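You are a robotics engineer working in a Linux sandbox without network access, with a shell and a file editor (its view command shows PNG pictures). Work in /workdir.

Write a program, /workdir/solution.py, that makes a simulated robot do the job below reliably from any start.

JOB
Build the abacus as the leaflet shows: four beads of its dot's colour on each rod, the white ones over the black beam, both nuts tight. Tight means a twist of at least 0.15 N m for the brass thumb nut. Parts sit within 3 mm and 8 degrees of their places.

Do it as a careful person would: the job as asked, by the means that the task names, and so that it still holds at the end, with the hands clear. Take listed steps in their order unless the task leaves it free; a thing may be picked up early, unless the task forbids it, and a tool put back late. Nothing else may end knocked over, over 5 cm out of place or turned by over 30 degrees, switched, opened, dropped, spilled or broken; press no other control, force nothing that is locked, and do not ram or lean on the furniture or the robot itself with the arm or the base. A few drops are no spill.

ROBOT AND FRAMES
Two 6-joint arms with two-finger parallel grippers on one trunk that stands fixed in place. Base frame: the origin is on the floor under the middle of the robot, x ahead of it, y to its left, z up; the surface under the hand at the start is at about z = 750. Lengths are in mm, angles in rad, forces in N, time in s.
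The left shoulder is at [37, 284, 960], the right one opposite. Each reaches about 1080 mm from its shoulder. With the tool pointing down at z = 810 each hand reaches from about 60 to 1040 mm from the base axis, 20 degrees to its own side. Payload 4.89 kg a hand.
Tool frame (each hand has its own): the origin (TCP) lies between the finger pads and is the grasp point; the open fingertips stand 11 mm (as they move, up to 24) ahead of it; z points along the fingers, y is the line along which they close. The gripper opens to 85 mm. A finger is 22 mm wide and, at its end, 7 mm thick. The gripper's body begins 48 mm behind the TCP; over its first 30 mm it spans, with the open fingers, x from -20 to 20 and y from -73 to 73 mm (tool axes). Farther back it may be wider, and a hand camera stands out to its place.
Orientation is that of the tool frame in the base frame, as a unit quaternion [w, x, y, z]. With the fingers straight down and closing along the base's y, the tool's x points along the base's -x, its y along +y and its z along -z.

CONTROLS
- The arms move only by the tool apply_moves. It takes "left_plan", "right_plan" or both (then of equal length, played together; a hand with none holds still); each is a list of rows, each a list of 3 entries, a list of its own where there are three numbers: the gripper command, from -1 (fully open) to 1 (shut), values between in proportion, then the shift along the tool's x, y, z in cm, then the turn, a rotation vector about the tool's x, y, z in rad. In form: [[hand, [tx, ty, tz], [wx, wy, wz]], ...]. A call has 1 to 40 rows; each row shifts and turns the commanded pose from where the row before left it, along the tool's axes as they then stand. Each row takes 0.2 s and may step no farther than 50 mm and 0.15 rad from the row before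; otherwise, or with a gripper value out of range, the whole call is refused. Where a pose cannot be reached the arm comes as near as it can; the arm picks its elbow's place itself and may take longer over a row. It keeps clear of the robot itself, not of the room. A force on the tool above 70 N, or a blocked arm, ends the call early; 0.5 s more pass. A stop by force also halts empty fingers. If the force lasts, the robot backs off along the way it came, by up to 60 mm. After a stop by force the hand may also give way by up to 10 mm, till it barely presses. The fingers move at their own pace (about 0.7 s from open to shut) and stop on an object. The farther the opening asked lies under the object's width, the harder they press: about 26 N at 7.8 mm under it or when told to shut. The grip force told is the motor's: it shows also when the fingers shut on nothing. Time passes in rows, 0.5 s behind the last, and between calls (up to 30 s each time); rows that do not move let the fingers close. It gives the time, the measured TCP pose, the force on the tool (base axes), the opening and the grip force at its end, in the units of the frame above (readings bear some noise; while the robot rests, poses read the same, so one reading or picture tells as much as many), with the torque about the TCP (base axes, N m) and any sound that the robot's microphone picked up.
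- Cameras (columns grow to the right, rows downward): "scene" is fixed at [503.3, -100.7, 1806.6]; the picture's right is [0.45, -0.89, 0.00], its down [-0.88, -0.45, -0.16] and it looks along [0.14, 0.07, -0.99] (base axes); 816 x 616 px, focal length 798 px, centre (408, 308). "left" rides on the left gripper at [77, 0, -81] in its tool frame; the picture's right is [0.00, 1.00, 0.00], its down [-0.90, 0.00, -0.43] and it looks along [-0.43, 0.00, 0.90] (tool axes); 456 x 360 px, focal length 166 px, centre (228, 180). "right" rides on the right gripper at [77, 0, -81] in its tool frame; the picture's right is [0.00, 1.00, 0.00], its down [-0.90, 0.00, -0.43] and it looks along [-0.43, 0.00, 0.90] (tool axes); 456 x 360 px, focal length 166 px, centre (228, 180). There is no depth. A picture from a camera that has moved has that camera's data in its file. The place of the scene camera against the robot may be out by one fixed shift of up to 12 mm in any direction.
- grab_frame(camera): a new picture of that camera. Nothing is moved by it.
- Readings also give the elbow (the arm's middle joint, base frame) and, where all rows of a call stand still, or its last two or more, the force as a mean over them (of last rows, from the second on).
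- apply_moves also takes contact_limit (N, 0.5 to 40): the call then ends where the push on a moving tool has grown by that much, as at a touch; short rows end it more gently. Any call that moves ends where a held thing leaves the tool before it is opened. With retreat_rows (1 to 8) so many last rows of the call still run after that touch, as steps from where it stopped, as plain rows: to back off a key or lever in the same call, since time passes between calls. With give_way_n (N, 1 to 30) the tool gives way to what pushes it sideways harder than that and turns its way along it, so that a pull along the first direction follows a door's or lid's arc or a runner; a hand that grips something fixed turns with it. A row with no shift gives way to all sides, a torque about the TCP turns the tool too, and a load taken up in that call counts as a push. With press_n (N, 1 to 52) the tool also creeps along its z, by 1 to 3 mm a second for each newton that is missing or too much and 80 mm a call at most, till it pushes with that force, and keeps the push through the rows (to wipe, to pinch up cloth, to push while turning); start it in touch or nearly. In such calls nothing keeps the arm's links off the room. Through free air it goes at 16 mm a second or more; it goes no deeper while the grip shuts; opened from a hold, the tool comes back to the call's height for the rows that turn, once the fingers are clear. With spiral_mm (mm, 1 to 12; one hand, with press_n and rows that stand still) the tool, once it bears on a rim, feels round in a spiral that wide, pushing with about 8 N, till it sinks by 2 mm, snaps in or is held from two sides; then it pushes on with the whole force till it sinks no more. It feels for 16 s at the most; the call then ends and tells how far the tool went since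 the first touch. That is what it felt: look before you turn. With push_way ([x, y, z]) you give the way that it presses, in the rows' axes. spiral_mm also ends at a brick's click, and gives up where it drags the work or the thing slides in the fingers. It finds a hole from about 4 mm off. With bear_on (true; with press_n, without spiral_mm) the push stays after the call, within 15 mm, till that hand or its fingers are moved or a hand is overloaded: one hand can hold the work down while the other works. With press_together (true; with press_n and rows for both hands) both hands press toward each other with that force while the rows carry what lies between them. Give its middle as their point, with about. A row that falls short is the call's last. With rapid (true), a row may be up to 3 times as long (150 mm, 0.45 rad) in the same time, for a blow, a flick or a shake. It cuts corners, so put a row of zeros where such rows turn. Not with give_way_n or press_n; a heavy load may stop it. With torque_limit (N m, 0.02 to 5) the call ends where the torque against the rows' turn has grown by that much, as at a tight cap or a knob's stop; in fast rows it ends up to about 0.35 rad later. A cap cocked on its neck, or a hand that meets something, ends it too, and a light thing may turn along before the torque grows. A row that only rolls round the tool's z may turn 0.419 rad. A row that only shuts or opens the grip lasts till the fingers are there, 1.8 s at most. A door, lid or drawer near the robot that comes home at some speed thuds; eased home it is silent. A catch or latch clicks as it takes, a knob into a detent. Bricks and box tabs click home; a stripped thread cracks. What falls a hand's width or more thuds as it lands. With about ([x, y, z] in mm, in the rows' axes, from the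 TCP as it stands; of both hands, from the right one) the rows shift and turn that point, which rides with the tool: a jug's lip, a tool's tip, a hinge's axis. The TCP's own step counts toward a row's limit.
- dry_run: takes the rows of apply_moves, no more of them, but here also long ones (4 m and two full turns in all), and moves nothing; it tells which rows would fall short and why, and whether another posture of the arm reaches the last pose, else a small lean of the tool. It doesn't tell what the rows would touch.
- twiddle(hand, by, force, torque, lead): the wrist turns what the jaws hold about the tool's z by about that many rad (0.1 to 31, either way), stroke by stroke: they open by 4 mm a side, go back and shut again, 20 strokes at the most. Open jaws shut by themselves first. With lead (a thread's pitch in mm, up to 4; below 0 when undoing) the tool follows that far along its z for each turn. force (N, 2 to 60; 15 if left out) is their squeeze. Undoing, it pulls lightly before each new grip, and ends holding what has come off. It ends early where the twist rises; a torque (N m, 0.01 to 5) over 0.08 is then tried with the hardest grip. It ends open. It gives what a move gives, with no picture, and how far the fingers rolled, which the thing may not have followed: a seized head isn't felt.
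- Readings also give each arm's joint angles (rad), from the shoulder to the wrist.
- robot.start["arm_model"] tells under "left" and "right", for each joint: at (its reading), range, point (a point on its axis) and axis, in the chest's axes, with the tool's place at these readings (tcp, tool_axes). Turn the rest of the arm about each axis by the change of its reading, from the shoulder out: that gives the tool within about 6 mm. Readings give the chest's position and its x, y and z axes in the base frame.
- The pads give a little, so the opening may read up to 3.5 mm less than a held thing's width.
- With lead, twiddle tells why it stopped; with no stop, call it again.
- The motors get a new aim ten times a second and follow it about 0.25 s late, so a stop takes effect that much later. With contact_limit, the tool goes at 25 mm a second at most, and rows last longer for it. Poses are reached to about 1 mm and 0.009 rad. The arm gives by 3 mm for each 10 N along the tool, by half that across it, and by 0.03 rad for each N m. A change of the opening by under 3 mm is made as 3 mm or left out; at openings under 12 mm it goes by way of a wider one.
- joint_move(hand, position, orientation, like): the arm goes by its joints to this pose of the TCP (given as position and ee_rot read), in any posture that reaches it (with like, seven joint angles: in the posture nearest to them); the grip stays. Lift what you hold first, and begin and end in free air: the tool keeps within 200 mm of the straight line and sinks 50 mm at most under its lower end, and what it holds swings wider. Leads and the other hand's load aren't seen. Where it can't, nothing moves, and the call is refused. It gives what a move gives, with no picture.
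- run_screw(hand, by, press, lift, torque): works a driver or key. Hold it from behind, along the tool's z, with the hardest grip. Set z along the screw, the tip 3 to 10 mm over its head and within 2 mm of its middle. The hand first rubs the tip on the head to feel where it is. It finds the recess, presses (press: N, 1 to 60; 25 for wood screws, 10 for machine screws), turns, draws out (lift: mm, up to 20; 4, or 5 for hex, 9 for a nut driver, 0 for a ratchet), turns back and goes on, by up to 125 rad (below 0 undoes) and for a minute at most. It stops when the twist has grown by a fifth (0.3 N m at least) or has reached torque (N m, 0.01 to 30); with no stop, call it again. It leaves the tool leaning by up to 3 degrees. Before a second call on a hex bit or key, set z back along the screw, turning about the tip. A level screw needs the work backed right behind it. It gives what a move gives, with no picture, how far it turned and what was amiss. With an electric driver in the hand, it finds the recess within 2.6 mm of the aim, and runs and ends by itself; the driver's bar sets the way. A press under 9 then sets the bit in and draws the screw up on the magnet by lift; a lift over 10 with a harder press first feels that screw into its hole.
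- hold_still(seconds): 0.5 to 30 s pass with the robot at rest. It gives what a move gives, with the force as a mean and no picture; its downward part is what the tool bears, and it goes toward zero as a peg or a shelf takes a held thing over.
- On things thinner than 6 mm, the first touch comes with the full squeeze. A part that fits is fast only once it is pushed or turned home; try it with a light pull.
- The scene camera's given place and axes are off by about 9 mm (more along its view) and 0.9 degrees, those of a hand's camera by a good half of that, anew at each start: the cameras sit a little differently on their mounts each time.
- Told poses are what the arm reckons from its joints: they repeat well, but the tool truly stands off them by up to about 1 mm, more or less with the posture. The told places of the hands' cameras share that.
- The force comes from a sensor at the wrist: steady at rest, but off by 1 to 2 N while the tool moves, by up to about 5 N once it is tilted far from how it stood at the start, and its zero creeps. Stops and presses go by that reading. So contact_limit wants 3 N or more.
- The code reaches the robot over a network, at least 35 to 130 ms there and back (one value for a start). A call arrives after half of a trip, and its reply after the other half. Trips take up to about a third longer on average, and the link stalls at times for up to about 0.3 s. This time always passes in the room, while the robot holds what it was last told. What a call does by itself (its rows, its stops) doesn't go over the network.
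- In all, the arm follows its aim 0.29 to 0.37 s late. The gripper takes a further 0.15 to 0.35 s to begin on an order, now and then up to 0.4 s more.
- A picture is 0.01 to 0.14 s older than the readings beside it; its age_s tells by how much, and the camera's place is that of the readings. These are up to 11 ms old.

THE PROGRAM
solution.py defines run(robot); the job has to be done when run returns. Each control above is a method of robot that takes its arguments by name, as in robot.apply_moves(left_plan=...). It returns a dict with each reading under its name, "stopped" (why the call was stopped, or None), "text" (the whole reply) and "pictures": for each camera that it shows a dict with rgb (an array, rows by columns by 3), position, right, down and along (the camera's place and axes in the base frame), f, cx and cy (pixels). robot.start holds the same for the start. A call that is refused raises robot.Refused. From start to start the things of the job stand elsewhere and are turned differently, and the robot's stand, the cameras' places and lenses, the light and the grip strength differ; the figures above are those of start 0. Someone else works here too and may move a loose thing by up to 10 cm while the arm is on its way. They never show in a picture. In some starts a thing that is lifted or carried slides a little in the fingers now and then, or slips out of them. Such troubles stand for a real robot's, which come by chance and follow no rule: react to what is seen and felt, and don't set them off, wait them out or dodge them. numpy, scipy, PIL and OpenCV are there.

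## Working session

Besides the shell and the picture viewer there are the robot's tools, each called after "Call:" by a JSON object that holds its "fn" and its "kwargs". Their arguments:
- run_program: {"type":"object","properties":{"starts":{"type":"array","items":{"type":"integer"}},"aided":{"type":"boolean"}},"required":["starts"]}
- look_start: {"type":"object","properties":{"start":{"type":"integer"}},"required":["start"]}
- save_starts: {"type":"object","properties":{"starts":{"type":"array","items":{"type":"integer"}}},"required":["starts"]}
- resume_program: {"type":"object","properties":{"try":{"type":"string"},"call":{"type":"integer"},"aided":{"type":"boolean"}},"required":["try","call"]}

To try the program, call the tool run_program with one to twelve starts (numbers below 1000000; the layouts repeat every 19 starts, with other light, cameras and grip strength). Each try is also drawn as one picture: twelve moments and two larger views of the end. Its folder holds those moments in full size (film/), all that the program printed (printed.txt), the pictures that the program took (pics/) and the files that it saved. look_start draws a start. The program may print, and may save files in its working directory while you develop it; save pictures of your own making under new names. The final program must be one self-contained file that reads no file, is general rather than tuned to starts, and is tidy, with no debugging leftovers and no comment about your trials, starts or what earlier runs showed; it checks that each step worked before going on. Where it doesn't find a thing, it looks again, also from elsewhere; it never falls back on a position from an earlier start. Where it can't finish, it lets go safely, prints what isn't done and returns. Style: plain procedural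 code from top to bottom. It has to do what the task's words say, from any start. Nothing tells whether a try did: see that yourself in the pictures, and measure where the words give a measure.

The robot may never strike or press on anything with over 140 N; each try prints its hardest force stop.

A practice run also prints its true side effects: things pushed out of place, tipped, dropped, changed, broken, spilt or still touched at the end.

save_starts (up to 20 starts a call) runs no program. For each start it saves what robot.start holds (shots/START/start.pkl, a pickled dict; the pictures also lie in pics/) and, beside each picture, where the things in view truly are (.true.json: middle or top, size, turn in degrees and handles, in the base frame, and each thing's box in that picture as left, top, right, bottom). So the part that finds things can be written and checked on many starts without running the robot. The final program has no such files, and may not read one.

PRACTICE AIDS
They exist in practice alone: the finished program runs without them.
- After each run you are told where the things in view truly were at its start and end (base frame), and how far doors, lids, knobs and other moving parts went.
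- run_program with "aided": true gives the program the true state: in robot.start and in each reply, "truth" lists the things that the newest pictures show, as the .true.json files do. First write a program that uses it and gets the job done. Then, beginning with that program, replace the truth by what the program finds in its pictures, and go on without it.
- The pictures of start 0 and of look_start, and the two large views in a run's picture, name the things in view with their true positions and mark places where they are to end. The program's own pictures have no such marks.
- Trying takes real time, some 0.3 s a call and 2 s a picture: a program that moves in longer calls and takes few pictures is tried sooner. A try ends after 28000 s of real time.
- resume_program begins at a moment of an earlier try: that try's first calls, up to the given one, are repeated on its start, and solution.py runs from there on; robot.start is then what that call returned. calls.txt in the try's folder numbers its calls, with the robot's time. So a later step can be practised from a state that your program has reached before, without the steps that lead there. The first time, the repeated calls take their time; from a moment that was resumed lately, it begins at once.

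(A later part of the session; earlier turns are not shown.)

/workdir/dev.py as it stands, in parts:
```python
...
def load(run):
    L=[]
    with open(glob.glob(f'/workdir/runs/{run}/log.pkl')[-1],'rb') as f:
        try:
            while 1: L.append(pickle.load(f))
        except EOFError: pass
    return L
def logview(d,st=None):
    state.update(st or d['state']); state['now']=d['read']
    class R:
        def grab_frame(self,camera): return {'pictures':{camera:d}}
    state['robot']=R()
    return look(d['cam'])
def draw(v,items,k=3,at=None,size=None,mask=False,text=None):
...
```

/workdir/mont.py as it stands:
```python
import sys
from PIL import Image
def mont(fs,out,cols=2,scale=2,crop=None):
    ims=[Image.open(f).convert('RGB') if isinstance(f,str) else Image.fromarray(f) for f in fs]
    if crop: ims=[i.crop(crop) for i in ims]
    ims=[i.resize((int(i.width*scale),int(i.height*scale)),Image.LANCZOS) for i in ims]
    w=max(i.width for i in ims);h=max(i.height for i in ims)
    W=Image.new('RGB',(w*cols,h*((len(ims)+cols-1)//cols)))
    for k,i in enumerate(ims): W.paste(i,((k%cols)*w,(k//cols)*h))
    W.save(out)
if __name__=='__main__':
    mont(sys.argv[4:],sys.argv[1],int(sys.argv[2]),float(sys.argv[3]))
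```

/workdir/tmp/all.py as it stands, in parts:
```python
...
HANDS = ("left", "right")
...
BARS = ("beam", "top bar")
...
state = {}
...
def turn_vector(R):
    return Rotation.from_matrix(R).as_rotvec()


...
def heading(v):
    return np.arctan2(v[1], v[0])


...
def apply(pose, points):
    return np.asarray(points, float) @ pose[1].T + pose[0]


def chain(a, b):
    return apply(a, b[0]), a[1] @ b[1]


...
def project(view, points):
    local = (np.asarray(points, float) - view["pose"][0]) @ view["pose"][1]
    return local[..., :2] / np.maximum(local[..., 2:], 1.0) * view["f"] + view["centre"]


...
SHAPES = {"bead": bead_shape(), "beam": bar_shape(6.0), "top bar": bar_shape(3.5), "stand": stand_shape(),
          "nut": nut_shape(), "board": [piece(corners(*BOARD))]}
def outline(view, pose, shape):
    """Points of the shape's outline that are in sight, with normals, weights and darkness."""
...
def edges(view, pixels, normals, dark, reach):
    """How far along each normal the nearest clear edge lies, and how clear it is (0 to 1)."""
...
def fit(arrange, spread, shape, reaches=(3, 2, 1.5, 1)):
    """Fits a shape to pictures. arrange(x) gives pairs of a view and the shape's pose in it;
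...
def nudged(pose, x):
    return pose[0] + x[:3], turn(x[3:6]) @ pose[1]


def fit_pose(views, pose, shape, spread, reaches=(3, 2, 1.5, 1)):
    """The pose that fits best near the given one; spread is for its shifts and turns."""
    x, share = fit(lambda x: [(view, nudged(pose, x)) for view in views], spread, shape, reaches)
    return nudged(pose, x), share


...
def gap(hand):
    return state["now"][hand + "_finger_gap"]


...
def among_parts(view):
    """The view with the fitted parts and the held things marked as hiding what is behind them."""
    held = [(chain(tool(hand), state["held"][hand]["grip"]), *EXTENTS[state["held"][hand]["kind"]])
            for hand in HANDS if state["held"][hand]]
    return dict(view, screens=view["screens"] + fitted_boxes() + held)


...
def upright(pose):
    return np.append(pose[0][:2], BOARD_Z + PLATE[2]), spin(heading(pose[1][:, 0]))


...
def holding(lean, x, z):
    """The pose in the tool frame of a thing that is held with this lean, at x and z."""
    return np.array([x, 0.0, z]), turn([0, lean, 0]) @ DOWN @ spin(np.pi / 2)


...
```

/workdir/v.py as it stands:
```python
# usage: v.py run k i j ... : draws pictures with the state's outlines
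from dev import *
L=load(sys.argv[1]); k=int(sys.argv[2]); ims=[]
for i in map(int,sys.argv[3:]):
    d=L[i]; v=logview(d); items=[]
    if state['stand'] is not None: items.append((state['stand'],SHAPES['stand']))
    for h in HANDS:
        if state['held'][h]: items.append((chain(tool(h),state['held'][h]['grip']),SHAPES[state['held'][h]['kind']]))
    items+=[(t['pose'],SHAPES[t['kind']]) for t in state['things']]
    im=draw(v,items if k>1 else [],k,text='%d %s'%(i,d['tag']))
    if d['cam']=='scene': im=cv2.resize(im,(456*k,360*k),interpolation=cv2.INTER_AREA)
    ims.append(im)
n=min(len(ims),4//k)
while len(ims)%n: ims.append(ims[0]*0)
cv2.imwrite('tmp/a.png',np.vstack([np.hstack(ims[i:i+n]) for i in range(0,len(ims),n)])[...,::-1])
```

View /workdir/tmp/b.png

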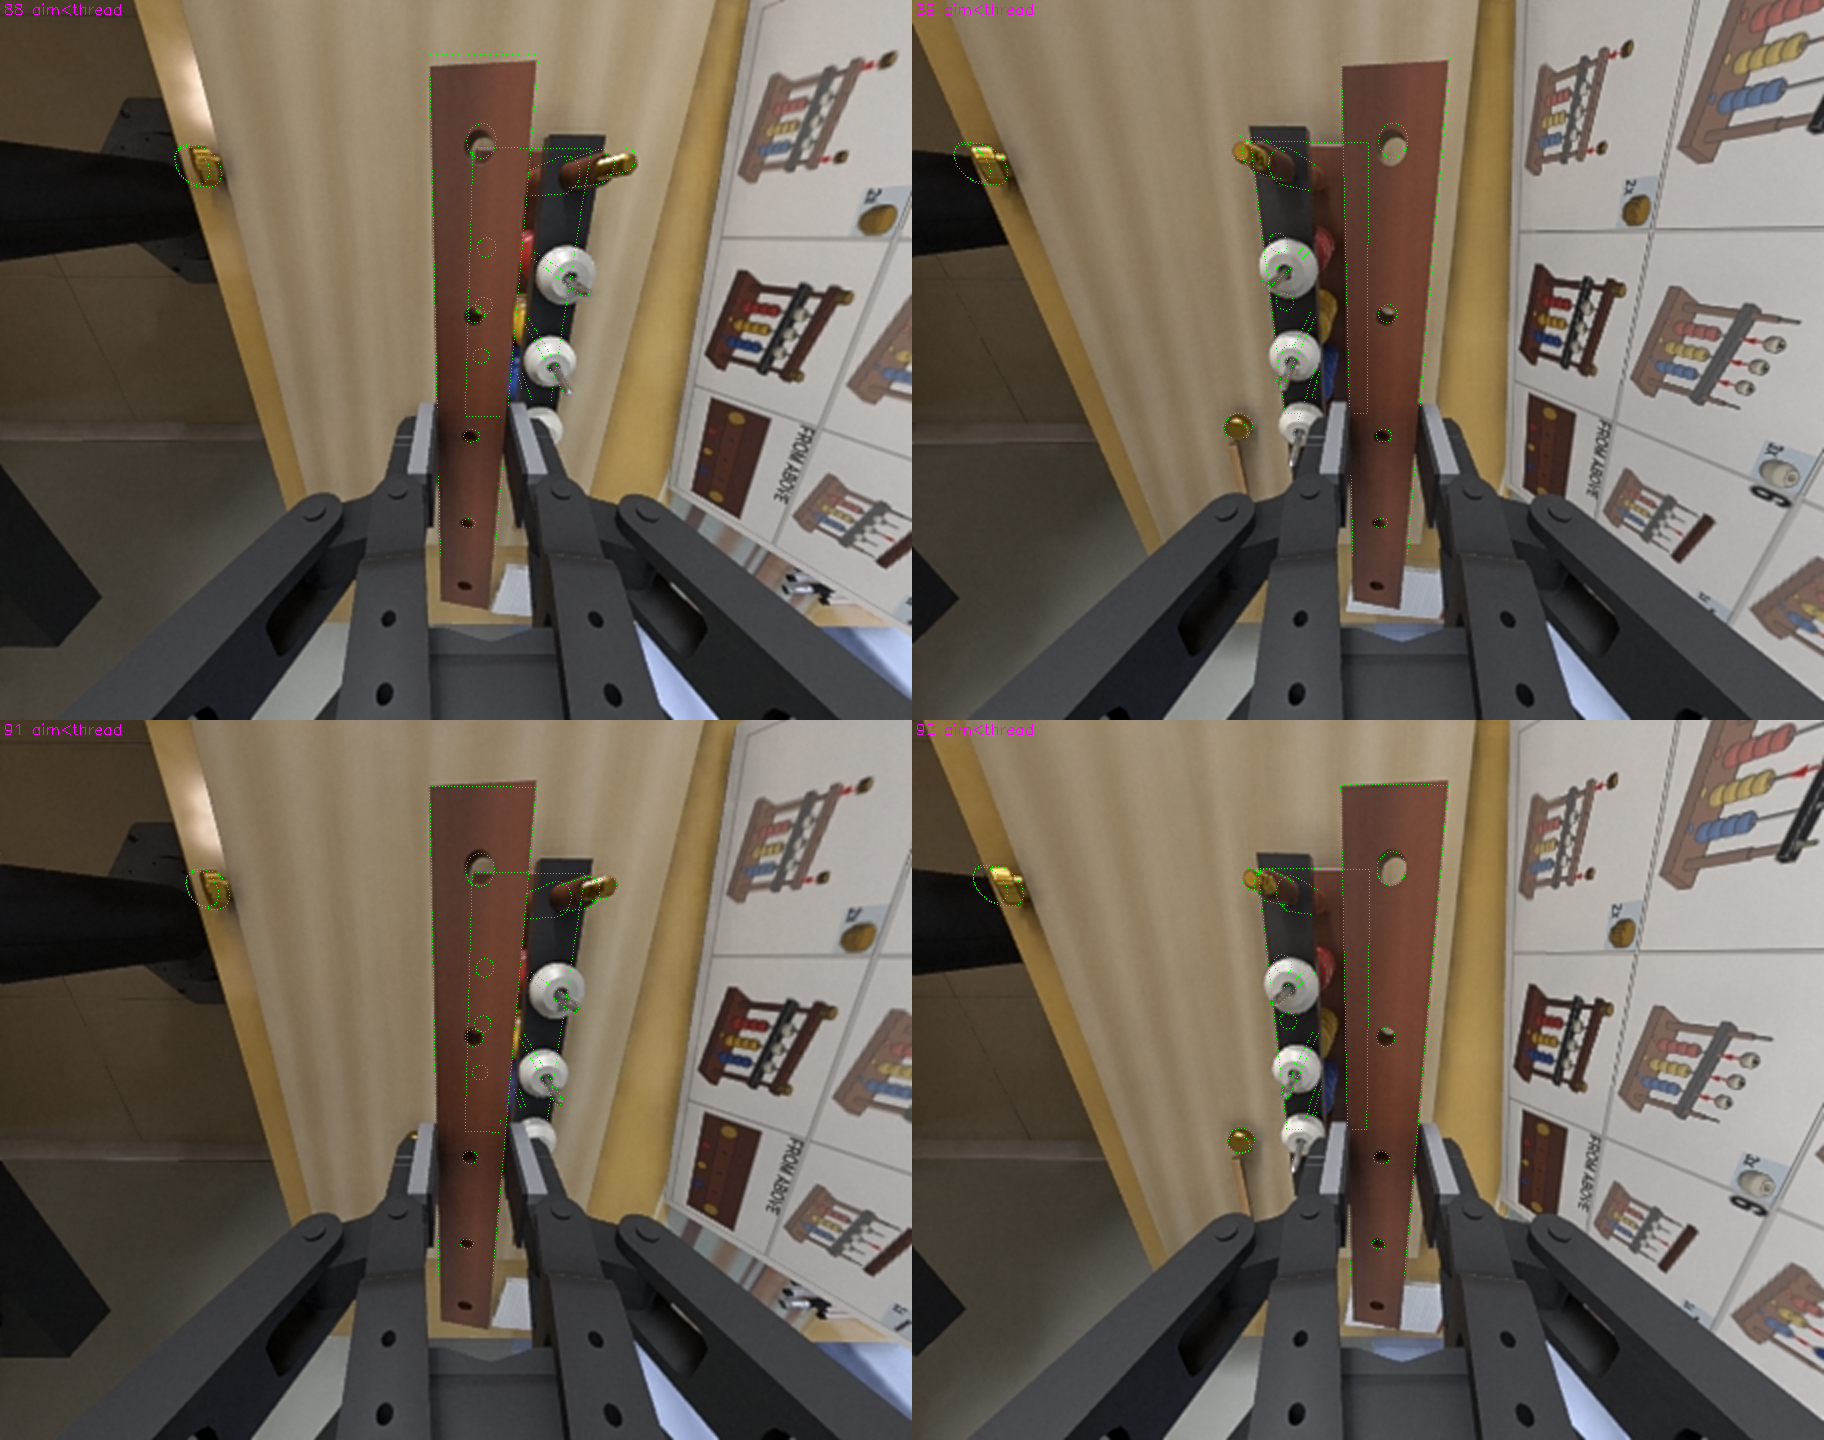

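View /workdir/tmp/a.png

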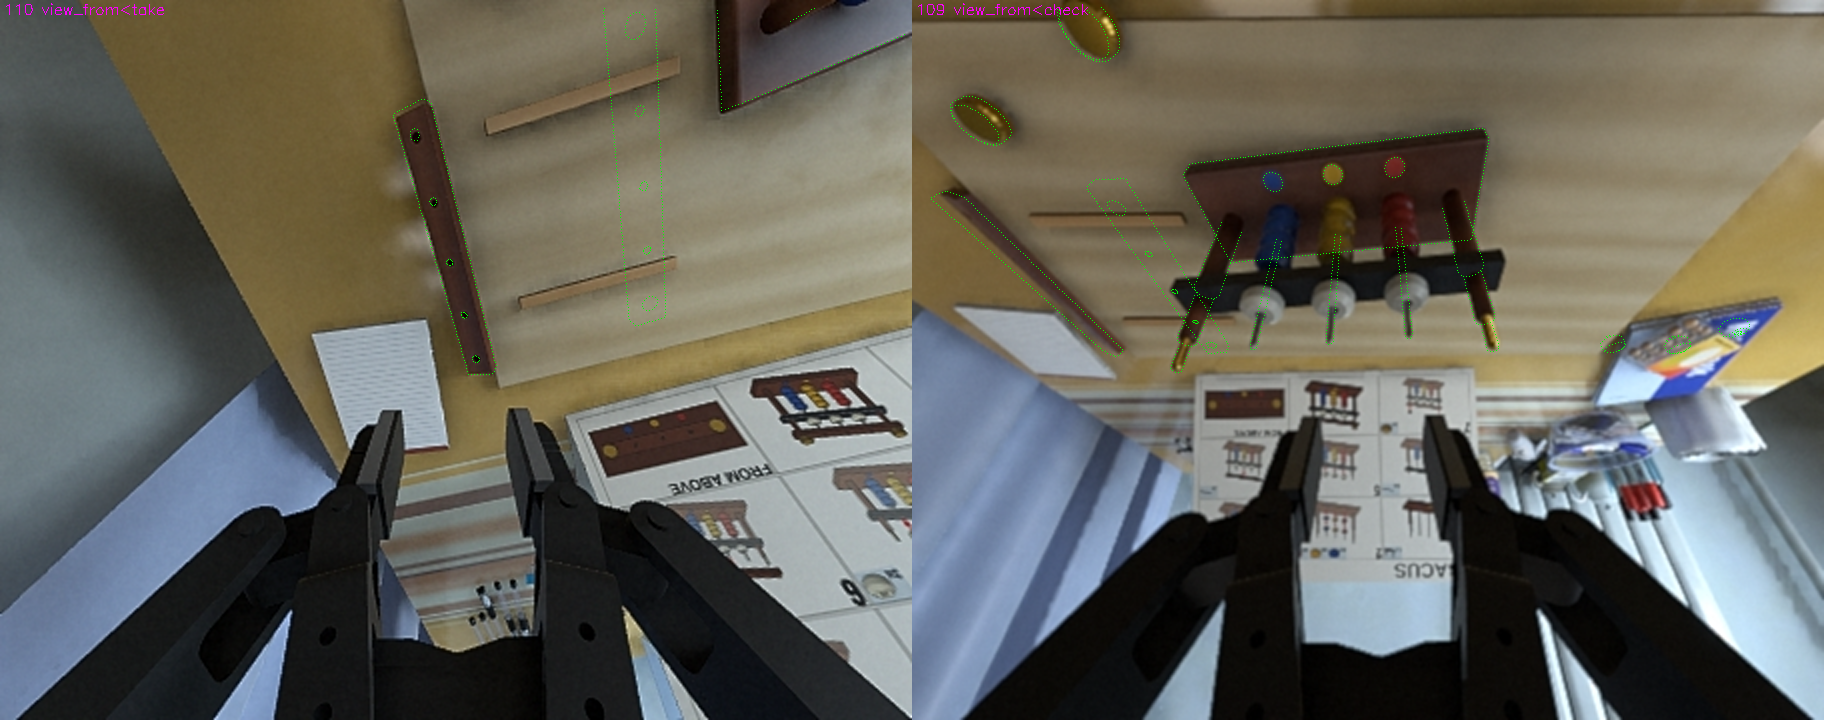

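```bash
cd /workdir && for s in 9 0; do n=$(grep -n "add> ('top bar" runs/011_start$s/trace.txt | cut -d: -f1); head -$n runs/011_start$s/trace.txt | grep -v "let_go None thud\|track_stand = True\|remeasure = True\|add = None\|take> " | sed 's/stopped in row \([0-9]*\).*got/STOP \1/' | cut -c1-170; echo; done
```

```text
    27 c17 p7  calibrate = 7views [-1.79 -2.47 -0.67] [0.19 0.1  0.5 ]
    50 c32 p14  calibrate = 7views [-0.03 -0.31  1.75] [0.19 0.2  0.72]
    56 c35 p16  survey = None be1.11 to1.26 ye1.26 re1.28 bl1.26 bl1.26 bl1.27 re1.24 re1.26 nu1.02 re1.23 nu1.04 bl1.30 ye1.10 ye1.09 ye1.19 nu0.55 wh1.01 wh0.97 wh0.96 
    56 c35 p16  add> ('bead', -45.0, 8.0) blue
    84 c48 p18   take = left [ 6.19  0.   19.  ] lean 16.0 gap 25.9 R[  0. -16.  -0.]
    89 c50 p19   measure_grip = True [ 5.98  0.72 18.78] lean 15.8 gap 25.9 sh 0.63
    92 c53 p19   line_up = None err [-0.28 -0.07  0.92]
   101 c59 p20   sits = True sh 0.68 [-0.05  0.06 -0.78]
   101 c59 p20  add> ('bead', -45.0, 24.0) blue
   116 c69 p22   take = left [ 5.91  0.   18.13] lean 16.2 gap 24.5 R[  0. -16.   0.]
   122 c71 p23   measure_grip = True [ 5.79  0.52 17.92] lean 15.8 gap 24.5 sh 0.64
   127 c76 p23   line_up = None err [ 0.16 -0.07 -0.71]
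   136 c82 p24   sits = True sh 0.62 [-0.07  0.09 -0.65]
   136 c82 p24  add> ('bead', 0.0, 8.0) yellow
   155 c95 p26   take = left [ 5.29  0.   18.  ] lean 7.8 gap 25.7 R[-0. -8.  0.]
   160 c97 p27   measure_grip = True [ 5.56  0.56 18.24] lean 7.4 gap 25.7 sh 0.69
   163 c100 p27   line_up = None err [0.59 0.05 0.23]
   172 c106 p28   sits = True sh 0.73 [-0.03 -0.4  -0.1 ]
   172 c106 p28  add> ('bead', 0.0, 24.0) yellow
   191 c118 p30   take = left [ 0.12  0.   17.5 ] lean 8.0 gap 24.0 R[-0. -8.  0.]
   197 c120 p31   measure_grip = True [-0.28  0.46 17.18] lean 8.2 gap 24.0 sh 0.77
   199 c122 p31   line_up = None err [ 0.38  0.03 -0.23]
   208 c128 p32   sits = True sh 0.66 [ 0.1  -0.26  0.48]
   208 c128 p32  add> ('bead', 45.0, 8.0) red
   215 c133 p34    remeasure = False bead/red@[782.1 247.1 767. ] t0 s1.28 last 0.32
   215 c133 p34   take = None 
   219 c135 p35   survey = None be1.10 to1.26 re1.28 bl1.25 re1.26 nu1.02 nu1.06 re1.28 re1.25 bl1.29 ye1.11 ye1.19 re0.31 nu0.54 wh1.03 wh0.99 wh0.97 wh0.21 wh0.38
   247 c147 p37   take = left [ 6.26  0.   19.73] lean 16.4 gap 24.5 R[ -0. -16.  -0.]
   251 c149 p38   measure_grip = True [ 6.78  0.73 19.97] lean 15.8 gap 24.5 sh 0.75
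   254 c152 p38   line_up = None err [-0.78 -0.1   0.04]
   259 c156 p39   measure_grip = True [ 7.11  0.8  20.03] lean 15.4 gap 24.5 sh 0.81
   262 c159 p39   line_up = None err [-0.54 -0.06 -0.35]
   271 c165 p40   sits = True sh 0.55 [ 0.01 -0.17 -0.01]
   271 c165 p40  add> ('bead', 45.0, 24.0) red
   290 c178 p42   take = left [-5.49  0.   18.25] lean -8.1 gap 25.2 R[-0.  8.  0.]
   297 c180 p43   measure_grip = True [-8.07 -0.32 18.51] lean -5.9 gap 25.7 sh 0.74
   300 c182 p43   line_up = None err [-0.43 -0.25 -0.12]
   312 c188 p44   sits = True sh 0.43 [0.04 0.02 0.36]
   312 c188 p44  add> ('bead', -45.0, 40.0) blue
   329 c199 p46   take = left [ 4.97  0.   18.01] lean 16.2 gap 25.7 R[  0. -16.  -0.]
   332 c201 p47   measure_grip = True [ 5.09  0.57 18.06] lean 15.8 gap 25.7 sh 0.67
   335 c204 p47   line_up = None err [-0.51 -0.59 -0.04]
   345 c210 p48   sits = True sh 0.61 [ 0.02  0.47 -0.6 ]
   345 c210 p48  add> ('bead', -45.0, 56.0) blue
   363 c223 p50   take = left [-5.89  0.   18.02] lean -16.5 gap 24.0 R[-0. 16. -0.]
   370 c225 p51   measure_grip = True [-7.73 -0.31 17.57] lean -15.7 gap 24.0 sh 0.67
   372 c227 p51   line_up = None err [-0.22 -0.17 -0.34]
   384 c233 p52   sits = True sh 0.61 [ 0.02 -0.08  0.12]
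   384 c233 p52  add> ('bead', 0.0, 40.0) yellow
   399 c243 p54   take = left [ 5.93  0.   18.62] lean 7.8 gap 24.0 R[ 0. -8.  0.]
   402 c245 p55   measure_grip = True [ 5.96  0.65 18.7 ] lean 7.9 gap 24.0 sh 0.69
   406 c248 p55   line_up = None err [ 0.27  0.86 -0.13]
   415 c254 p56   sits = True sh 0.68 [ 0.01 -0.35 -0.09]
   415 c254 p56  add> ('bead', 0.0, 56.0) yellow
   431 c264 p58   take = left [ 5.46  0.   19.3 ] lean 16.1 gap 25.7 R[ -0. -16.  -0.]
   436 c266 p59   measure_grip = True [ 5.64  0.56 19.35] lean 15.7 gap 25.7 sh 0.78
   441 c271 p59   line_up = None err [0.56 0.33 0.66]
   450 c277 p60   sits = True sh 0.69 [-0.07 -0.19 -0.55]
   450 c277 p60  add> ('bead', 45.0, 40.0) red
   468 c288 p62   take = left [ 6.37  0.   17.91] lean 7.9 gap 24.0 R[ 0. -8.  0.]
   472 c290 p63   measure_grip = True [ 6.52  0.44 18.19] lean 8.0 gap 24.0 sh 0.72
   475 c293 p63   line_up = None err [ 0.04  0.67 -0.38]
   484 c299 p64   sits = True sh 0.57 [ 0.07 -0.04  0.04]
   484 c299 p64  add> ('bead', 45.0, 56.0) red
   504 c312 p66   take = left [ 6.73  0.   17.88] lean 8.0 gap 24.7 R[ 0. -8. -0.]
   510 c314 p67   measure_grip = True [ 6.68  0.58 18.03] lean 8.1 gap 24.7 sh 0.73
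   515 c319 p67   line_up = None err [-0.5  -0.11  0.73]
   524 c325 p68   sits = True sh 0.57 [-0.09  0.32 -0.51]
   529 c327 p69  survey = None be1.11 to1.25 nu1.04 nu1.02 re0.31 nu0.56 wh1.00 wh0.98 wh0.94 nu0.51 wh0.39
   529 c327 p69  bring_stand_near>
   557 c340 p71   take = left [ 0.91  0.   16.92] lean -0.2 gap 24.5 R[-0. -0. -0.]
   557 c340 p71   lay_down> left [((array([911.32,  79.06, 777.04]), array([[ 1., -0.,  0.],       [ 0
   567 c344 p71   lay_down = None 
   583 c354 p73   take = left [-0.   0.  17.1] lean -0.1 gap 25.9 R[ 0.  0. -0.]
   583 c354 p73   lay_down> left [((array([909.57,  81.26, 777.03]), array([[ 1., -0., -0.],       [ 0
   594 c358 p73   lay_down = None 
   594 c358 p73   hold_post> left 88.00
   609 c367 p74   hold_post = [-22.5   38.97  10.  ] 
   624 c372 p75  bring_stand_near = None 
   624 c372 p75  add> ('beam', 0.0, 86.0)
   630 c377 p77   take = None 
   637 c379 p78   survey = None be1.11 to1.25 nu1.02 nu0.99 nu0.57 wh1.03 wh1.08 wh0.97 nu0.52 wh0.20 wh0.31 wh0.53
   659 c389 p80    ! apply_moves rise stopped in row 6 (right hand): the held thing left the tool; the commanded pose is now the measured one None [871.4, -106.3, 826.6] 
   661 c389 p80   take = None 
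   666 c391 p81   survey = None be1.10 to1.24 nu1.02 nu0.99 nu0.56 wh1.03 wh1.07 wh0.96 nu0.50 wh0.20
   666 c391 p81   search> 
   720 c408 p89   search = None 
   740 c419 p91   take = right [ 0.54  0.   19.11] lean -0.1 gap 24.5 R[-4.  0.  1.]
   747 c421 p92   measure_grip = True [ 1.61  0.95 19.78] lean -0.2 gap 24.5 sh 0.66
   752 c426 p92   line_up = None err [ 0.24  0.18 -0.68]
   768 c432 p93   sits = True sh 0.67 [-0.17  0.5  -0.11]
   768 c432 p93  add> ('bead', -45.0, 100.0) white
   798 c446 p96   take = left [-0.05  0.   17.53] lean 0.0 gap 25.2 R[0. 0. 0.]
   803 c448 p97   measure_grip = True [-0.11  0.5  17.5 ] lean 0.4 gap 25.2 sh 0.69
   807 c452 p97   line_up = None err [0.03 0.12 0.06]
   816 c458 p98   sits = True sh 0.74 [-0.04 -0.18  0.05]
   816 c458 p98  add> ('bead', 0.0, 100.0) white
   834 c471 p100   take = left [ 0.39  0.   17.26] lean -0.2 gap 25.7 R[-0.  0.  0.]
   838 c473 p101   measure_grip = True [ 0.36  0.82 17.34] lean 0.3 gap 25.7 sh 0.61
   840 c475 p101   line_up = None err [-0.24  0.3  -0.34]
   850 c481 p102   sits = True sh 0.80 [0.06 0.47 0.39]
   850 c481 p102  add> ('bead', 45.0, 100.0) white
   863 c490 p104   take = None 
   878 c500 p106   take = left [ 6.53  0.   19.05] lean 16.0 gap 25.2 R[ -8. -14. -30.]
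   884 c502 p107   measure_grip = True [ 6.21  0.56 18.72] lean 15.8 gap 25.2 sh 0.76
   888 c506 p107   line_up = None err [ 0.47  0.99 -0.29]
   888 c507 p107   ! apply_moves feel_down STOP 8 None [785.8, 105.8, 936.8] F [-0.5, -0.4, -0.2] M [0.08, -0.07, 0.06] gap 25.2 
   892 c510 p108   measure_grip = True [ 6.05  0.76 18.58] lean 15.7 gap 25.2 sh 0.77
   896 c514 p108   line_up = None err [-0.42 -0.56  0.57]
   906 c520 p109   sits = True sh 0.72 [-0.08  0.63  0.15]
   906 c520 p109  add> ('top bar', 0.0, 130.0)

    28 c17 p7  calibrate = 7views [-1.62 -2.49  0.95] [-0.01  0.77 -0.06]
    56 c32 p14  calibrate = 7views [-6.35 -0.09  0.38] [-0.34  0.1  -0.24]
    61 c35 p16  survey = None be0.97 to0.91 bl1.27 ye1.23 bl1.22 bl1.22 re1.26 re1.24 ye1.22 bl1.21 re1.22 re1.30 ye1.28 nu1.05 re0.33 ye1.21 nu0.78 nu0.46 wh1.10 wh1.04 
    61 c35 p16  add> ('bead', -45.0, 8.0) blue
    76 c40 p18   take = None 
    80 c42 p19   survey = None be0.98 to0.92 bl1.25 ye1.23 bl1.22 bl1.22 re1.24 re1.25 ye1.22 bl1.24 re1.22 ye1.27 re1.30 nu1.05 re0.32 ye1.23 nu0.77 nu0.48 wh1.10 wh1.05
   103 c54 p21   take = left [-0.58  0.   17.24] lean 0.1 gap 24.0 R[ 0. -0. -1.]
   110 c56 p22   measure_grip = True [-0.73  0.3  17.11] lean -0.0 gap 24.0 sh 0.71
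   113 c59 p22   line_up = None err [ 0.66 -0.   -0.32]
   122 c65 p23   sits = True sh 0.72 [-0.02 -0.02 -0.12]
   122 c65 p23  add> ('bead', -45.0, 24.0) blue
   137 c75 p25   take = left [-0.22  0.   17.03] lean 0.0 gap 25.9 R[-0.  0. -0.]
   140 c77 p26   measure_grip = True [-0.6  0.1 16.7] lean -0.1 gap 25.9 sh 0.71
   144 c81 p26   line_up = None err [ 0.28  0.7  -0.22]
   153 c87 p27   sits = True sh 0.67 [-0.    0.2   0.27]
   153 c87 p27  add> ('bead', 0.0, 8.0) yellow
   172 c100 p29   take = left [ 0.77  0.   17.41] lean 0.1 gap 24.5 R[ 0. -0. -0.]
   176 c102 p30   measure_grip = True [ 0.82 -0.01 17.43] lean 0.6 gap 24.5 sh 0.71
   180 c106 p30   line_up = None err [ 0.11 -0.04  0.28]
   189 c112 p31   sits = True sh 0.80 [ 0.06 -0.31  0.23]
   189 c112 p31  add> ('bead', 0.0, 24.0) yellow
   205 c122 p33   take = left [ 1.7   0.   17.12] lean 0.3 gap 25.9 R[ 0. -0.  0.]
   210 c124 p34   measure_grip = True [ 1.23 -0.   16.68] lean -0.1 gap 25.9 sh 0.68
   215 c129 p34   line_up = None err [-0.87  0.42 -0.24]
   224 c135 p35   sits = True sh 0.71 [-0.03 -0.61  0.04]
   224 c135 p35  add> ('bead', 45.0, 8.0) red
   240 c146 p37   take = left [-0.02  0.   16.05] lean -0.2 gap 25.9 R[ 0. -0. -0.]
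   243 c148 p38   measure_grip = True [ 0.01  0.4  16.08] lean 0.5 gap 25.9 sh 0.78
   246 c151 p38   line_up = None err [-0.25 -0.41  0.  ]
   255 c157 p39   sits = True sh 0.61 [-0.13  0.56 -0.07]
   255 c157 p39  add> ('bead', 45.0, 24.0) red
   271 c169 p41   take = left [-0.13  0.   17.88] lean -0.6 gap 24.0 R[ 0.  1. -0.]
   276 c171 p42   measure_grip = True [-0.6   0.29 17.55] lean -0.0 gap 24.0 sh 0.72
   280 c176 p42   line_up = None err [-0.09 -0.82 -0.13]
   290 c182 p43   sits = True sh 0.59 [ 0.13 -0.25  1.13]
   290 c182 p43  add> ('bead', -45.0, 40.0) blue
   304 c192 p45   take = left [ 0.15  0.   17.12] lean 0.0 gap 24.5 R[0. 0. 0.]
   307 c194 p46   measure_grip = True [ 0.32  0.26 17.15] lean 0.2 gap 24.5 sh 0.71
   310 c197 p46   line_up = None err [-0.24 -0.26 -0.57]
   319 c203 p47   sits = True sh 0.73 [-0.07 -0.03 -0.42]
   319 c203 p47  add> ('bead', -45.0, 56.0) blue
   335 c214 p49   take = left [-0.23  0.   16.67] lean -0.1 gap 24.5 R[-0.  0. -0.]
   339 c216 p50   measure_grip = True [-0.6   0.19 16.45] lean 0.3 gap 24.5 sh 0.76
   342 c219 p50   line_up = None err [ 0.43 -0.22 -0.97]
   352 c225 p51   sits = True sh 0.72 [0.09 0.4  0.05]
   352 c225 p51  add> ('bead', 0.0, 40.0) yellow
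   367 c235 p53   take = left [-0.9   0.   17.79] lean 0.2 gap 25.7 R[ 0. -0.  0.]
   372 c237 p54   measure_grip = True [-1.1   0.14 17.42] lean -0.2 gap 25.7 sh 0.71
   376 c242 p54   line_up = None err [0.12 0.91 0.5 ]
   386 c248 p55   sits = True sh 0.74 [-0.03 -0.13 -0.21]
   386 c248 p55  add> ('bead', 0.0, 56.0) yellow
   405 c259 p57   take = left [ 5.56  0.   19.28] lean 8.2 gap 24.0 R[ -5.  -5. -45.]
   408 c261 p58   measure_grip = True [ 2.93  0.38 19.12] lean 7.4 gap 24.0 sh 0.77
   411 c264 p58   line_up = None err [-0.72  0.58 -0.27]
   421 c270 p59   sits = True sh 0.72 [0.06 0.42 0.21]
   421 c270 p59  add> ('bead', 45.0, 40.0) red
   439 c282 p61   take = left [-0.83  0.   17.19] lean 0.3 gap 24.0 R[ 0. -0.  0.]
   445 c284 p62   measure_grip = True [-0.78  0.57 17.29] lean 0.3 gap 24.0 sh 0.74
   447 c286 p62   line_up = None err [-0.06  0.04  0.15]
   456 c292 p63   sits = True sh 0.65 [ 0.11 -0.47  0.08]
   456 c292 p63  add> ('bead', 45.0, 56.0) red
   473 c304 p65   take = left [ 0.22  0.   17.15] lean 0.0 gap 25.9 R[0. 0. 0.]
   480 c306 p66   measure_grip = True [-0.03  0.23 17.07] lean 0.5 gap 25.9 sh 0.75
   482 c308 p66   line_up = None err [ 0.34 -0.06 -0.21]
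   490 c314 p67   sits = True sh 0.67 [0.01 0.17 0.07]
   495 c316 p68  survey = None be0.99 to0.92 nu1.05 re0.32 nu0.79 nu0.47 wh1.10 wh1.06 wh1.05 wh0.05 wh0.56 wh0.16 wh0.23
   495 c316 p68  bring_stand_near>
   495 c316 p68  bring_stand_near = None 
   495 c316 p68  add> ('beam', 0.0, 86.0)
   519 c327 p70   take = right [-0.55  0.   18.97] lean -0.3 gap 24.0 R[0. 0. 0.]
   527 c331 p72   measure_grip = True [ 0.98 -0.71 18.81] lean -0.3 gap 24.0 sh 0.76
   531 c334 p72   line_up = None err [ 0.69  0.02 -0.46]
   546 c340 p73   sits = True sh 0.69 [ 0.46 -0.53  0.39]
   546 c340 p73  add> ('bead', -45.0, 100.0) white
   562 c351 p75   take = right [-0.35  0.   17.08] lean 0.1 gap 25.7 R[-0.  0.  0.]
   566 c353 p76   measure_grip = True [-0.7  -1.05 16.9 ] lean 0.1 gap 25.7 sh 0.59
   570 c357 p76   line_up = None err [-0.24 -0.12 -0.3 ]
   579 c363 p77   sits = True sh 0.73 [-0.05 -0.16  0.19]
   579 c363 p77  add> ('bead', 0.0, 100.0) white
   598 c375 p79   take = right [-0.93  0.   17.79] lean 0.2 gap 25.7 R[ 0. -0. -0.]
   602 c377 p80   measure_grip = True [-0.52 -1.61 16.89] lean -1.2 gap 25.7 sh 0.62
   604 c379 p80   line_up = None err [ 0.47 -0.07 -0.45]
   613 c385 p81   sits = True sh 0.77 [-0.13 -0.18 -0.03]
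   613 c385 p81  add> ('bead', 45.0, 100.0) white
   631 c396 p83   take = right [ 6.62  0.   18.62] lean 16.0 gap 24.0 R[-14.  -8. -60.]
   638 c398 p84   measure_grip = True [ 7.38 -1.4  19.02] lean 15.7 gap 24.0 sh 0.77
   642 c402 p84   line_up = None err [ 0.31 -0.33  0.55]
   650 c408 p85   sits = True sh 0.74 [-0.04  0.45  1.09]
   650 c408 p85  add> ('top bar', 0.0, 130.0)
```

```bash
cd /workdir && sed -n 4,14p runs/011_start0/trace.txt | cut -c1-200; grep -n -B4 -A3 "take = None" runs/011_start9/trace.txt | head -52 | cut -c1-200; python3 v.py 011_start9 1 33 34 76 77 79 80 103 104
```

```text
    61 c35 p16  survey = None be0.97 to0.91 bl1.27 ye1.23 bl1.22 bl1.22 re1.26 re1.24 ye1.22 bl1.21 re1.22 re1.30 ye1.28 nu1.05 re0.33 ye1.21 nu0.78 nu0.46 wh1.10 wh1.04 wh1.08 wh0.08 wh0.54 wh0.18 wh
    61 c35 p16  add> ('bead', -45.0, 8.0) blue
    61 c35 p16   take> bead/blue@[705.7 311.3 758. ] t0 s1.27 ('bead', -45.0, 8.0)
    74 c38 p17    remeasure = True bead/blue@[706.3 310.  758. ] t0 s1.27 last 0.80
    76 c40 p18    remeasure = True bead/None@[706.3 310.1 758. ] t0 s1.27 last 0.35
    76 c40 p18   take = None 
    80 c42 p19   track_stand = True [760.43 -71.38 777.06] 0.0002 sh 0.75
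    80 c42 p19   survey = None be0.98 to0.92 bl1.25 ye1.23 bl1.22 bl1.22 re1.24 re1.25 ye1.22 bl1.24 re1.22 ye1.27 re1.30 nu1.05 re0.32 ye1.23 nu0.77 nu0.48 wh1.10 wh1.05 wh1.07 wh0.07 wh0.22 wh0.22
    80 c42 p19   take> bead/blue@[654.8 332.7 758. ] t0 s1.25 ('bead', -45.0, 8.0)
    90 c45 p20    remeasure = True bead/blue@[655.7 331.5 758. ] t0 s1.25 last 0.80
    92 c47 p21    remeasure = True bead/blue@[655.9 331.5 758. ] t0 s1.25 last 0.77
54-   208 c128 p32   take> bead/red@[783.8 245.7 767. ] t0 s1.28 ('bead', 45.0, 8.0)
55-   213 c131 p33    track_stand = True [910.3   80.97 776.86] 0.0002 sh 0.81
56-   213 c131 p33    remeasure = True bead/red@[782.1 247.1 767. ] t0 s1.28 last 0.82
57-   215 c133 p34    remeasure = False bead/red@[782.1 247.1 767. ] t0 s1.28 last 0.32
58:   215 c133 p34   take = None 
59-   219 c135 p35   track_stand = True [911.62  78.68 777.03] -0.0015 sh 0.73
60-   219 c135 p35   survey = None be1.10 to1.26 re1.28 bl1.25 re1.26 nu1.02 nu1.06 re1.28 re1.25 bl1.29 ye1.11 ye1.19 re0.31 nu0.54 wh1.03 wh0.99 wh0.97 wh0.21 wh0.38
61-   219 c135 p35   take> bead/red@[874.8 228.1 767. ] t0 s1.28 ('bead', 45.0, 8.0)
--
180-   624 c372 p75   take> beam/None@[ 870.8 -106.9  774.8] t1 s1.11 ('beam', 0.0, 86.0)
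181-   628 c375 p76    track_stand = True [788.81  60.75 777.08] 0.1048 sh 0.64
182-   628 c375 p76    remeasure = True beam/None@[ 869.7 -104.   771.2] t1 s1.11 last 0.57
183-   630 c377 p77    remeasure = True beam/None@[ 870.1 -104.4  771.8] t0 s1.11 last 0.63
184:   630 c377 p77   take = None 
185-   637 c379 p78   track_stand = True [791.03  58.84 777.03] 0.1022 sh 0.75
186-   637 c379 p78   survey = None be1.11 to1.25 nu1.02 nu0.99 nu0.57 wh1.03 wh1.08 wh0.97 nu0.52 wh0.20 wh0.31 wh0.53
187-   637 c379 p78   take> beam/None@[ 870.7 -106.8  775. ] t1 s1.11 ('beam', 0.0, 86.0)
188-   649 c382 p79    track_stand = True [791.21  58.75 777.32] 0.1012 sh 0.73
189-   649 c382 p79    remeasure = True beam/None@[ 871.7 -106.5  771.8] t3 s1.11 last 0.82
190-   652 c384 p80    remeasure = True beam/None@[ 871.6 -106.1  772.1] t1 s1.11 last 0.83
191-   659 c389 p80    ! apply_moves rise stopped in row 6 (right hand): the held thing left the tool; the commanded pose is now the measured one None [871.4, -106.3, 826.6] F [0.2, 0.1, 0.2] M [0.01,
192:   661 c389 p80   take = None 
193-   666 c391 p81   track_stand = True [791.02  58.86 777.02] 0.1018 sh 0.75
194-   666 c391 p81   survey = None be1.10 to1.24 nu1.02 nu0.99 nu0.56 wh1.03 wh1.07 wh0.96 nu0.50 wh0.20
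195-   666 c391 p81   search> 
--
231-   850 c481 p102  add> ('bead', 45.0, 100.0) white
232-   850 c481 p102   take> bead/white@[994.5 124.5 767. ] t0 s0.96 ('bead', 45.0, 100.0)
233-   853 c484 p103    remeasure = True bead/white@[992.8 126.9 767. ] t0 s0.96 last 0.57
234-   856 c486 p104    remeasure = True bead/white@[992.7 126.9 767. ] t0 s0.96 last 0.71
235:   863 c490 p104   take = None 
236-   863 c490 p104   take> bead/white@[992.7 126.9 767. ] t0 s0.96 ('bead', 45.0, 100.0)
237-   866 c493 p105    remeasure = True bead/white@[992.8 127.  767. ] t0 s0.96 last 0.61
238-   869 c495 p106    remeasure = True bead/white@[993.1 126.7 767. ] t0 s0.96 last 0.41
--
249-   906 c520 p109  add = None real 838
250-   906 c520 p109  add> ('top bar', 0.0, 130.0)
251-   906 c520 p109   take> top bar/None@[ 886.4 -252.3  765.2] t26 s1.24 ('top bar', 0.0, 130.0)
252-   915 c524 p110    remeasure = True top bar/None@[ 887.7 -251.9  761. ] t24 s1.24 last 0.95
253:   915 c524 p110   take = None 
254-   920 c526 p111   track_stand = True [791.06  59.17 777.05] 0.1010 sh 0.80
255-   920 c526 p111   survey = None to1.26 nu1.02 nu1.01 nu0.55 nu0.51 wh0.08 wh0.41
256-   920 c526 p111   take> top bar/None@[ 886.2 -252.1  765.9] t26 s1.26 ('top bar', 0.0, 130.0)
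257-   930 c529 p112    remeasure = True top bar/None@[ 887.8 -251.7  760.5] t25 s1.26 last 0.93
258:   930 c529 p112   take = None 
259-   935 c531 p113   track_stand = True [791.07  59.14 777.04] 0.1013 sh 0.79
260-   935 c531 p113   survey = None to1.26 nu1.02 nu1.03 nu0.50 wh0.38
261-   935 c531 p113   search> 
262-   969 c542 p118   search = None 
263-   969 c542 p118   take> top bar/None@[1078.1  -12.9  771.2] t20 s0.57 ('top bar', 0.0, 130.0)
264-   975 c545 p119    remeasure = True top bar/None@[1079.6  -54.1  762.3] t37 s0.57 last 0.41
265:   975 c545 p119   take = None 
```

View /workdir/tmp/a.png

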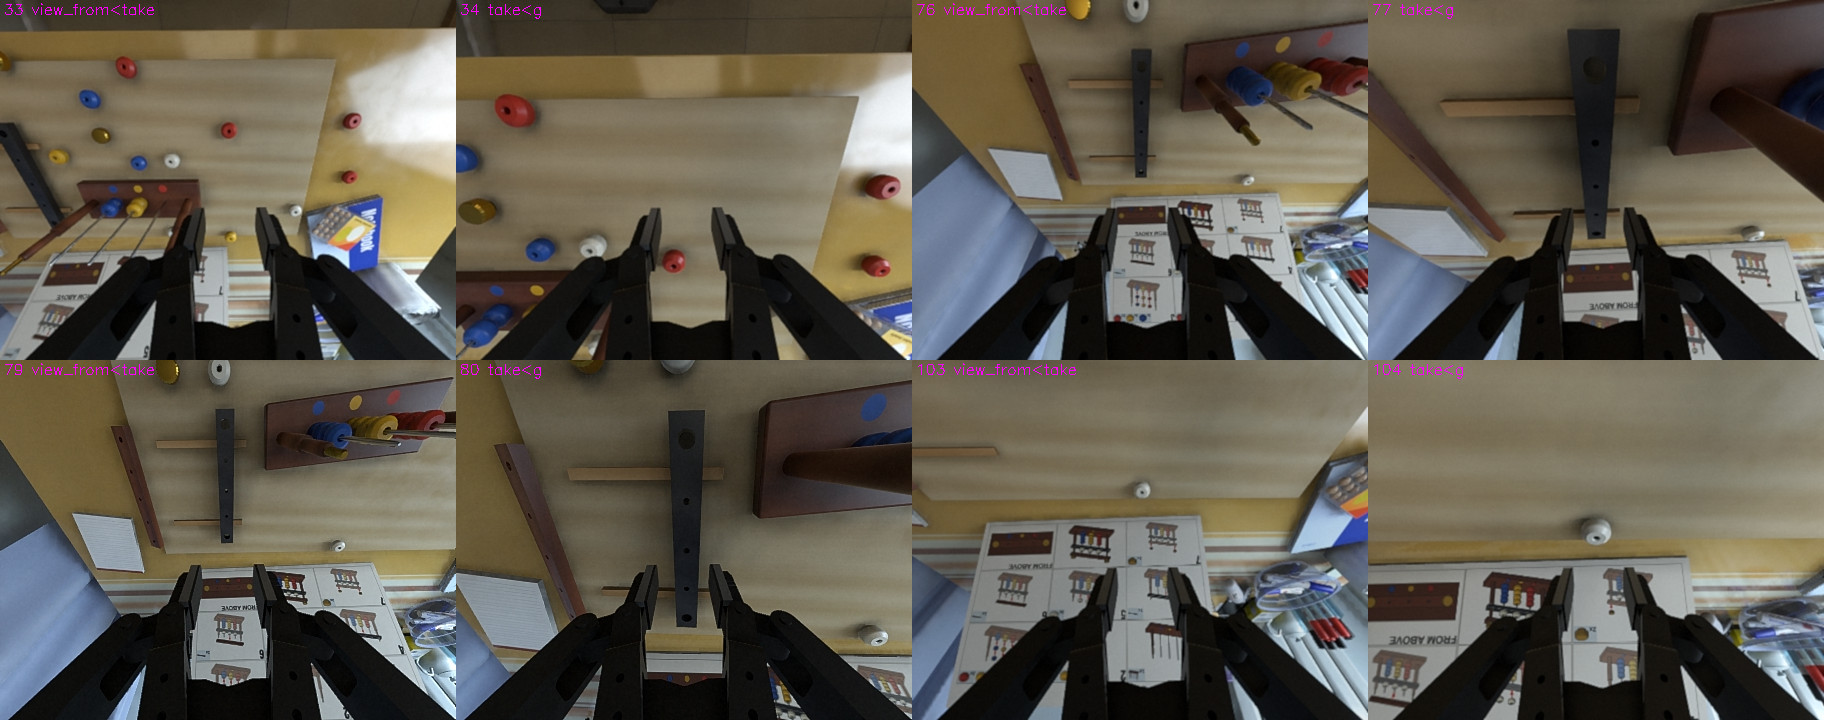

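```bash
cd /workdir && sed -n '486,491p' runs/011_start9/calls.txt | cut -c1-400; cat > t10.py <<'E'
from dev import *
for run in ('011_start0','011_start6','011_start9'):
    L=load(run); n=0
    for i,d in enumerate(L):
        h=d['cam']
        if h in HANDS and d['tag'].startswith('aim') and d['state']['held'][h] and d['state']['held'][h]['kind'] in BARS and n<12:
            n+=1
            v=logview(d); va=among_parts(v)
            pose,share=fit_pose([va],upright(state['stand']),SHAPES['stand'],(8,8,.3,1e-4,1e-4,.1))
            l,nn,w,dk=outline(va,pose,SHAPES['stand']); off,cl=edges(va,project(va,apply(pose,l)),nn,dk,1)
            held=state['held'][h]
            x,sh=fit(lambda x:[(v,chain(v['tool'],nudged(held['grip'],x)))],(3,1,2,.1,.05,.02),SHAPES[held['kind']],(4,3,2,1.5,1,1))
            g=nudged(held['grip'],x)
            print(run,i,held['kind'],pose[0],'%.4f'%heading(pose[1][:,0]),'sh %.2f n %d clear %.2f'%(share,len(l),np.average(cl,weights=w)),'| grip',g[0],np.degrees(turn_vector(g[1]@holding(0,0,0)[1].T)),'%.2f'%sh,'gap',gap(h))
E
python3 t10.py
```

```text
486 855.6 s grab_frame
487 857.4 s apply_moves
488 858.4 s apply_moves
489 862.1 s apply_moves
490 863.4 s apply_moves
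491 864.7 s apply_moves
011_start0 71 beam [758.94 -70.25 777.02] -0.0050 sh 0.58 n 352 clear 0.80 | grip [ 1.25 -0.96 18.66] [-0.53 -0.49  0.04] 0.80 gap 24.0
011_start0 72 beam [758.67 -70.27 777.02] 0.0009 sh 0.66 n 320 clear 0.87 | grip [ 0.98 -0.68 18.81] [-0.43 -0.28 -0.11] 0.76 gap 24.0
011_start0 88 top bar [758.32 -70.24 777.  ] 0.0016 sh 0.71 n 113 clear 0.89 | grip [-1.19  0.31 19.04] [-8.9  -0.29  0.09] 0.85 gap 25.2
011_start0 89 top bar [758.15 -70.67 777.01] -0.0069 sh 0.61 n 108 clear 0.91 | grip [-1.37  0.22 19.04] [-8.98 -0.27  0.17] 0.85 gap 25.2
011_start0 91 top bar [758.28 -70.19 777.01] -0.0024 sh 0.66 n 99 clear 0.86 | grip [-0.91  0.38 18.93] [-9.3  -0.13  0.06] 0.87 gap 25.2
011_start0 92 top bar [758.41 -70.56 777.01] -0.0053 sh 0.67 n 141 clear 0.93 | grip [-1.15  0.5  19.42] [-8.6  -0.12  0.04] 0.85 gap 25.2
011_start0 94 top bar [758.84 -70.27 777.01] -0.0068 sh 0.64 n 148 clear 0.82 | grip [ 1.62 -0.56 18.95] [-9.28 -0.11  0.2 ] 0.71 gap 25.2
011_start0 95 top bar [758.76 -70.31 776.99] -0.0007 sh 0.73 n 85 clear 0.92 | grip [ 1.7  -0.92 19.34] [-9.68 -0.07  0.04] 0.84 gap 25.2
011_start0 97 top bar [758.78 -70.4  777.  ] -0.0076 sh 0.69 n 134 clear 0.92 | grip [ 1.73 -0.51 18.86] [-8.91 -0.14  0.04] 0.70 gap 25.2
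011_start0 98 top bar [758.55 -70.31 777.01] -0.0033 sh 0.74 n 76 clear 0.93 | grip [ 1.65 -0.58 19.33] [-9.6  -0.1   0.08] 0.80 gap 25.2
011_start0 103 top bar [758.6  -70.29 776.98] -0.0082 sh 0.46 n 126 clear 0.64 | grip [ 1.41 -0.94 20.5 ] [0.45 0.29 0.16] 0.54 gap 24.5
011_start0 104 top bar [758.56 -70.3  776.99] 0.0016 sh 0.68 n 115 clear 0.88 | grip [ 1.29 -0.83 20.61] [0.78 0.3  0.03] 0.65 gap 24.5
011_start6 68 beam [809.55 -17.56 776.99] -0.0001 sh 0.56 n 300 clear 0.75 | grip [-0.12 -1.49 17.86] [ 3.55 -0.2   0.06] 0.69 gap 24.9
011_start6 84 top bar [809.35 -17.7  776.99] -0.0039 sh 0.60 n 112 clear 0.79 | grip [ 7.03 -1.22 21.  ] [ 3.35 -0.1  -0.17] 0.72 gap 24.4
011_start9 92 beam [790.64  58.74 776.92] 0.1045 sh 0.62 n 308 clear 0.88 | grip [ 1.61  1.16 19.74] [-2.96 -0.19 -0.05] 0.67 gap 24.5
```

```bash
cd /workdir && cat > t11.py <<'E'
from dev import *
L=load('011_start0'); ims=[]
for i in (89,92,95,98,100,104,113,115):
    d=L[i]; h=d['cam']; v=logview(d); held=state['held'][h]; res=[]
    for x0 in (-3,0,3):
        g0=(np.array([x0,0,19.]),held['grip'][1])
        x,sh=fit(lambda x:[(v,chain(v['tool'],nudged(g0,x)))],(3,1,2,.1,.05,.02),SHAPES[held['kind']],(6,4,3,2,1.5,1,1))
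        res.append((sh,nudged(g0,x)))
    print(i,*['%.2f %s'%(s,g[0]) for s,g in res], [t['centre'] for t in d['truth'] or [] if 'bar' in t['name']])
    g=max(res,key=lambda r:r[0])[1]
    im=draw(v,[(chain(v['tool'],g),SHAPES['top bar'])],3,text=str(i))
    ims.append(im[60:950,590:830])
cv2.imwrite('tmp/a.png',np.hstack(ims)[...,::-1])
E
python3 t11.py
```

```text
89 0.85 [-1.37  0.22 19.04] 0.85 [-1.36  0.21 19.04] 0.57 [ 1.2  -0.7  18.03] []
92 0.85 [-1.15  0.51 19.42] 0.85 [-1.15  0.51 19.42] 0.53 [ 2.46 -0.57 17.85] []
95 0.56 [-3.04 -1.1  19.43] 0.84 [ 1.7  -0.91 19.34] 0.84 [ 1.7  -0.91 19.33] []
98 0.53 [-3.05 -1.51 19.21] 0.80 [ 1.64 -0.54 19.32] 0.80 [ 1.64 -0.54 19.32] []
100 0.80 [-0.84 -1.16 19.74] 0.80 [-0.83 -1.16 19.75] 0.37 [ 3.67 -1.82 17.38] []
104 0.54 [-2.45 -0.74 19.33] 0.80 [ 2.64 -0.49 19.4 ] 0.80 [ 2.64 -0.49 19.4 ] []
113 0.49 [-1.19 -0.8  21.29] 0.77 [ 2.89 -0.41 19.04] 0.77 [ 2.89 -0.41 19.04] []
115 0.81 [-0.   -0.75 19.87] 0.81 [-0.   -0.75 19.88] 0.59 [ 0.56 -1.36 19.01] []
```

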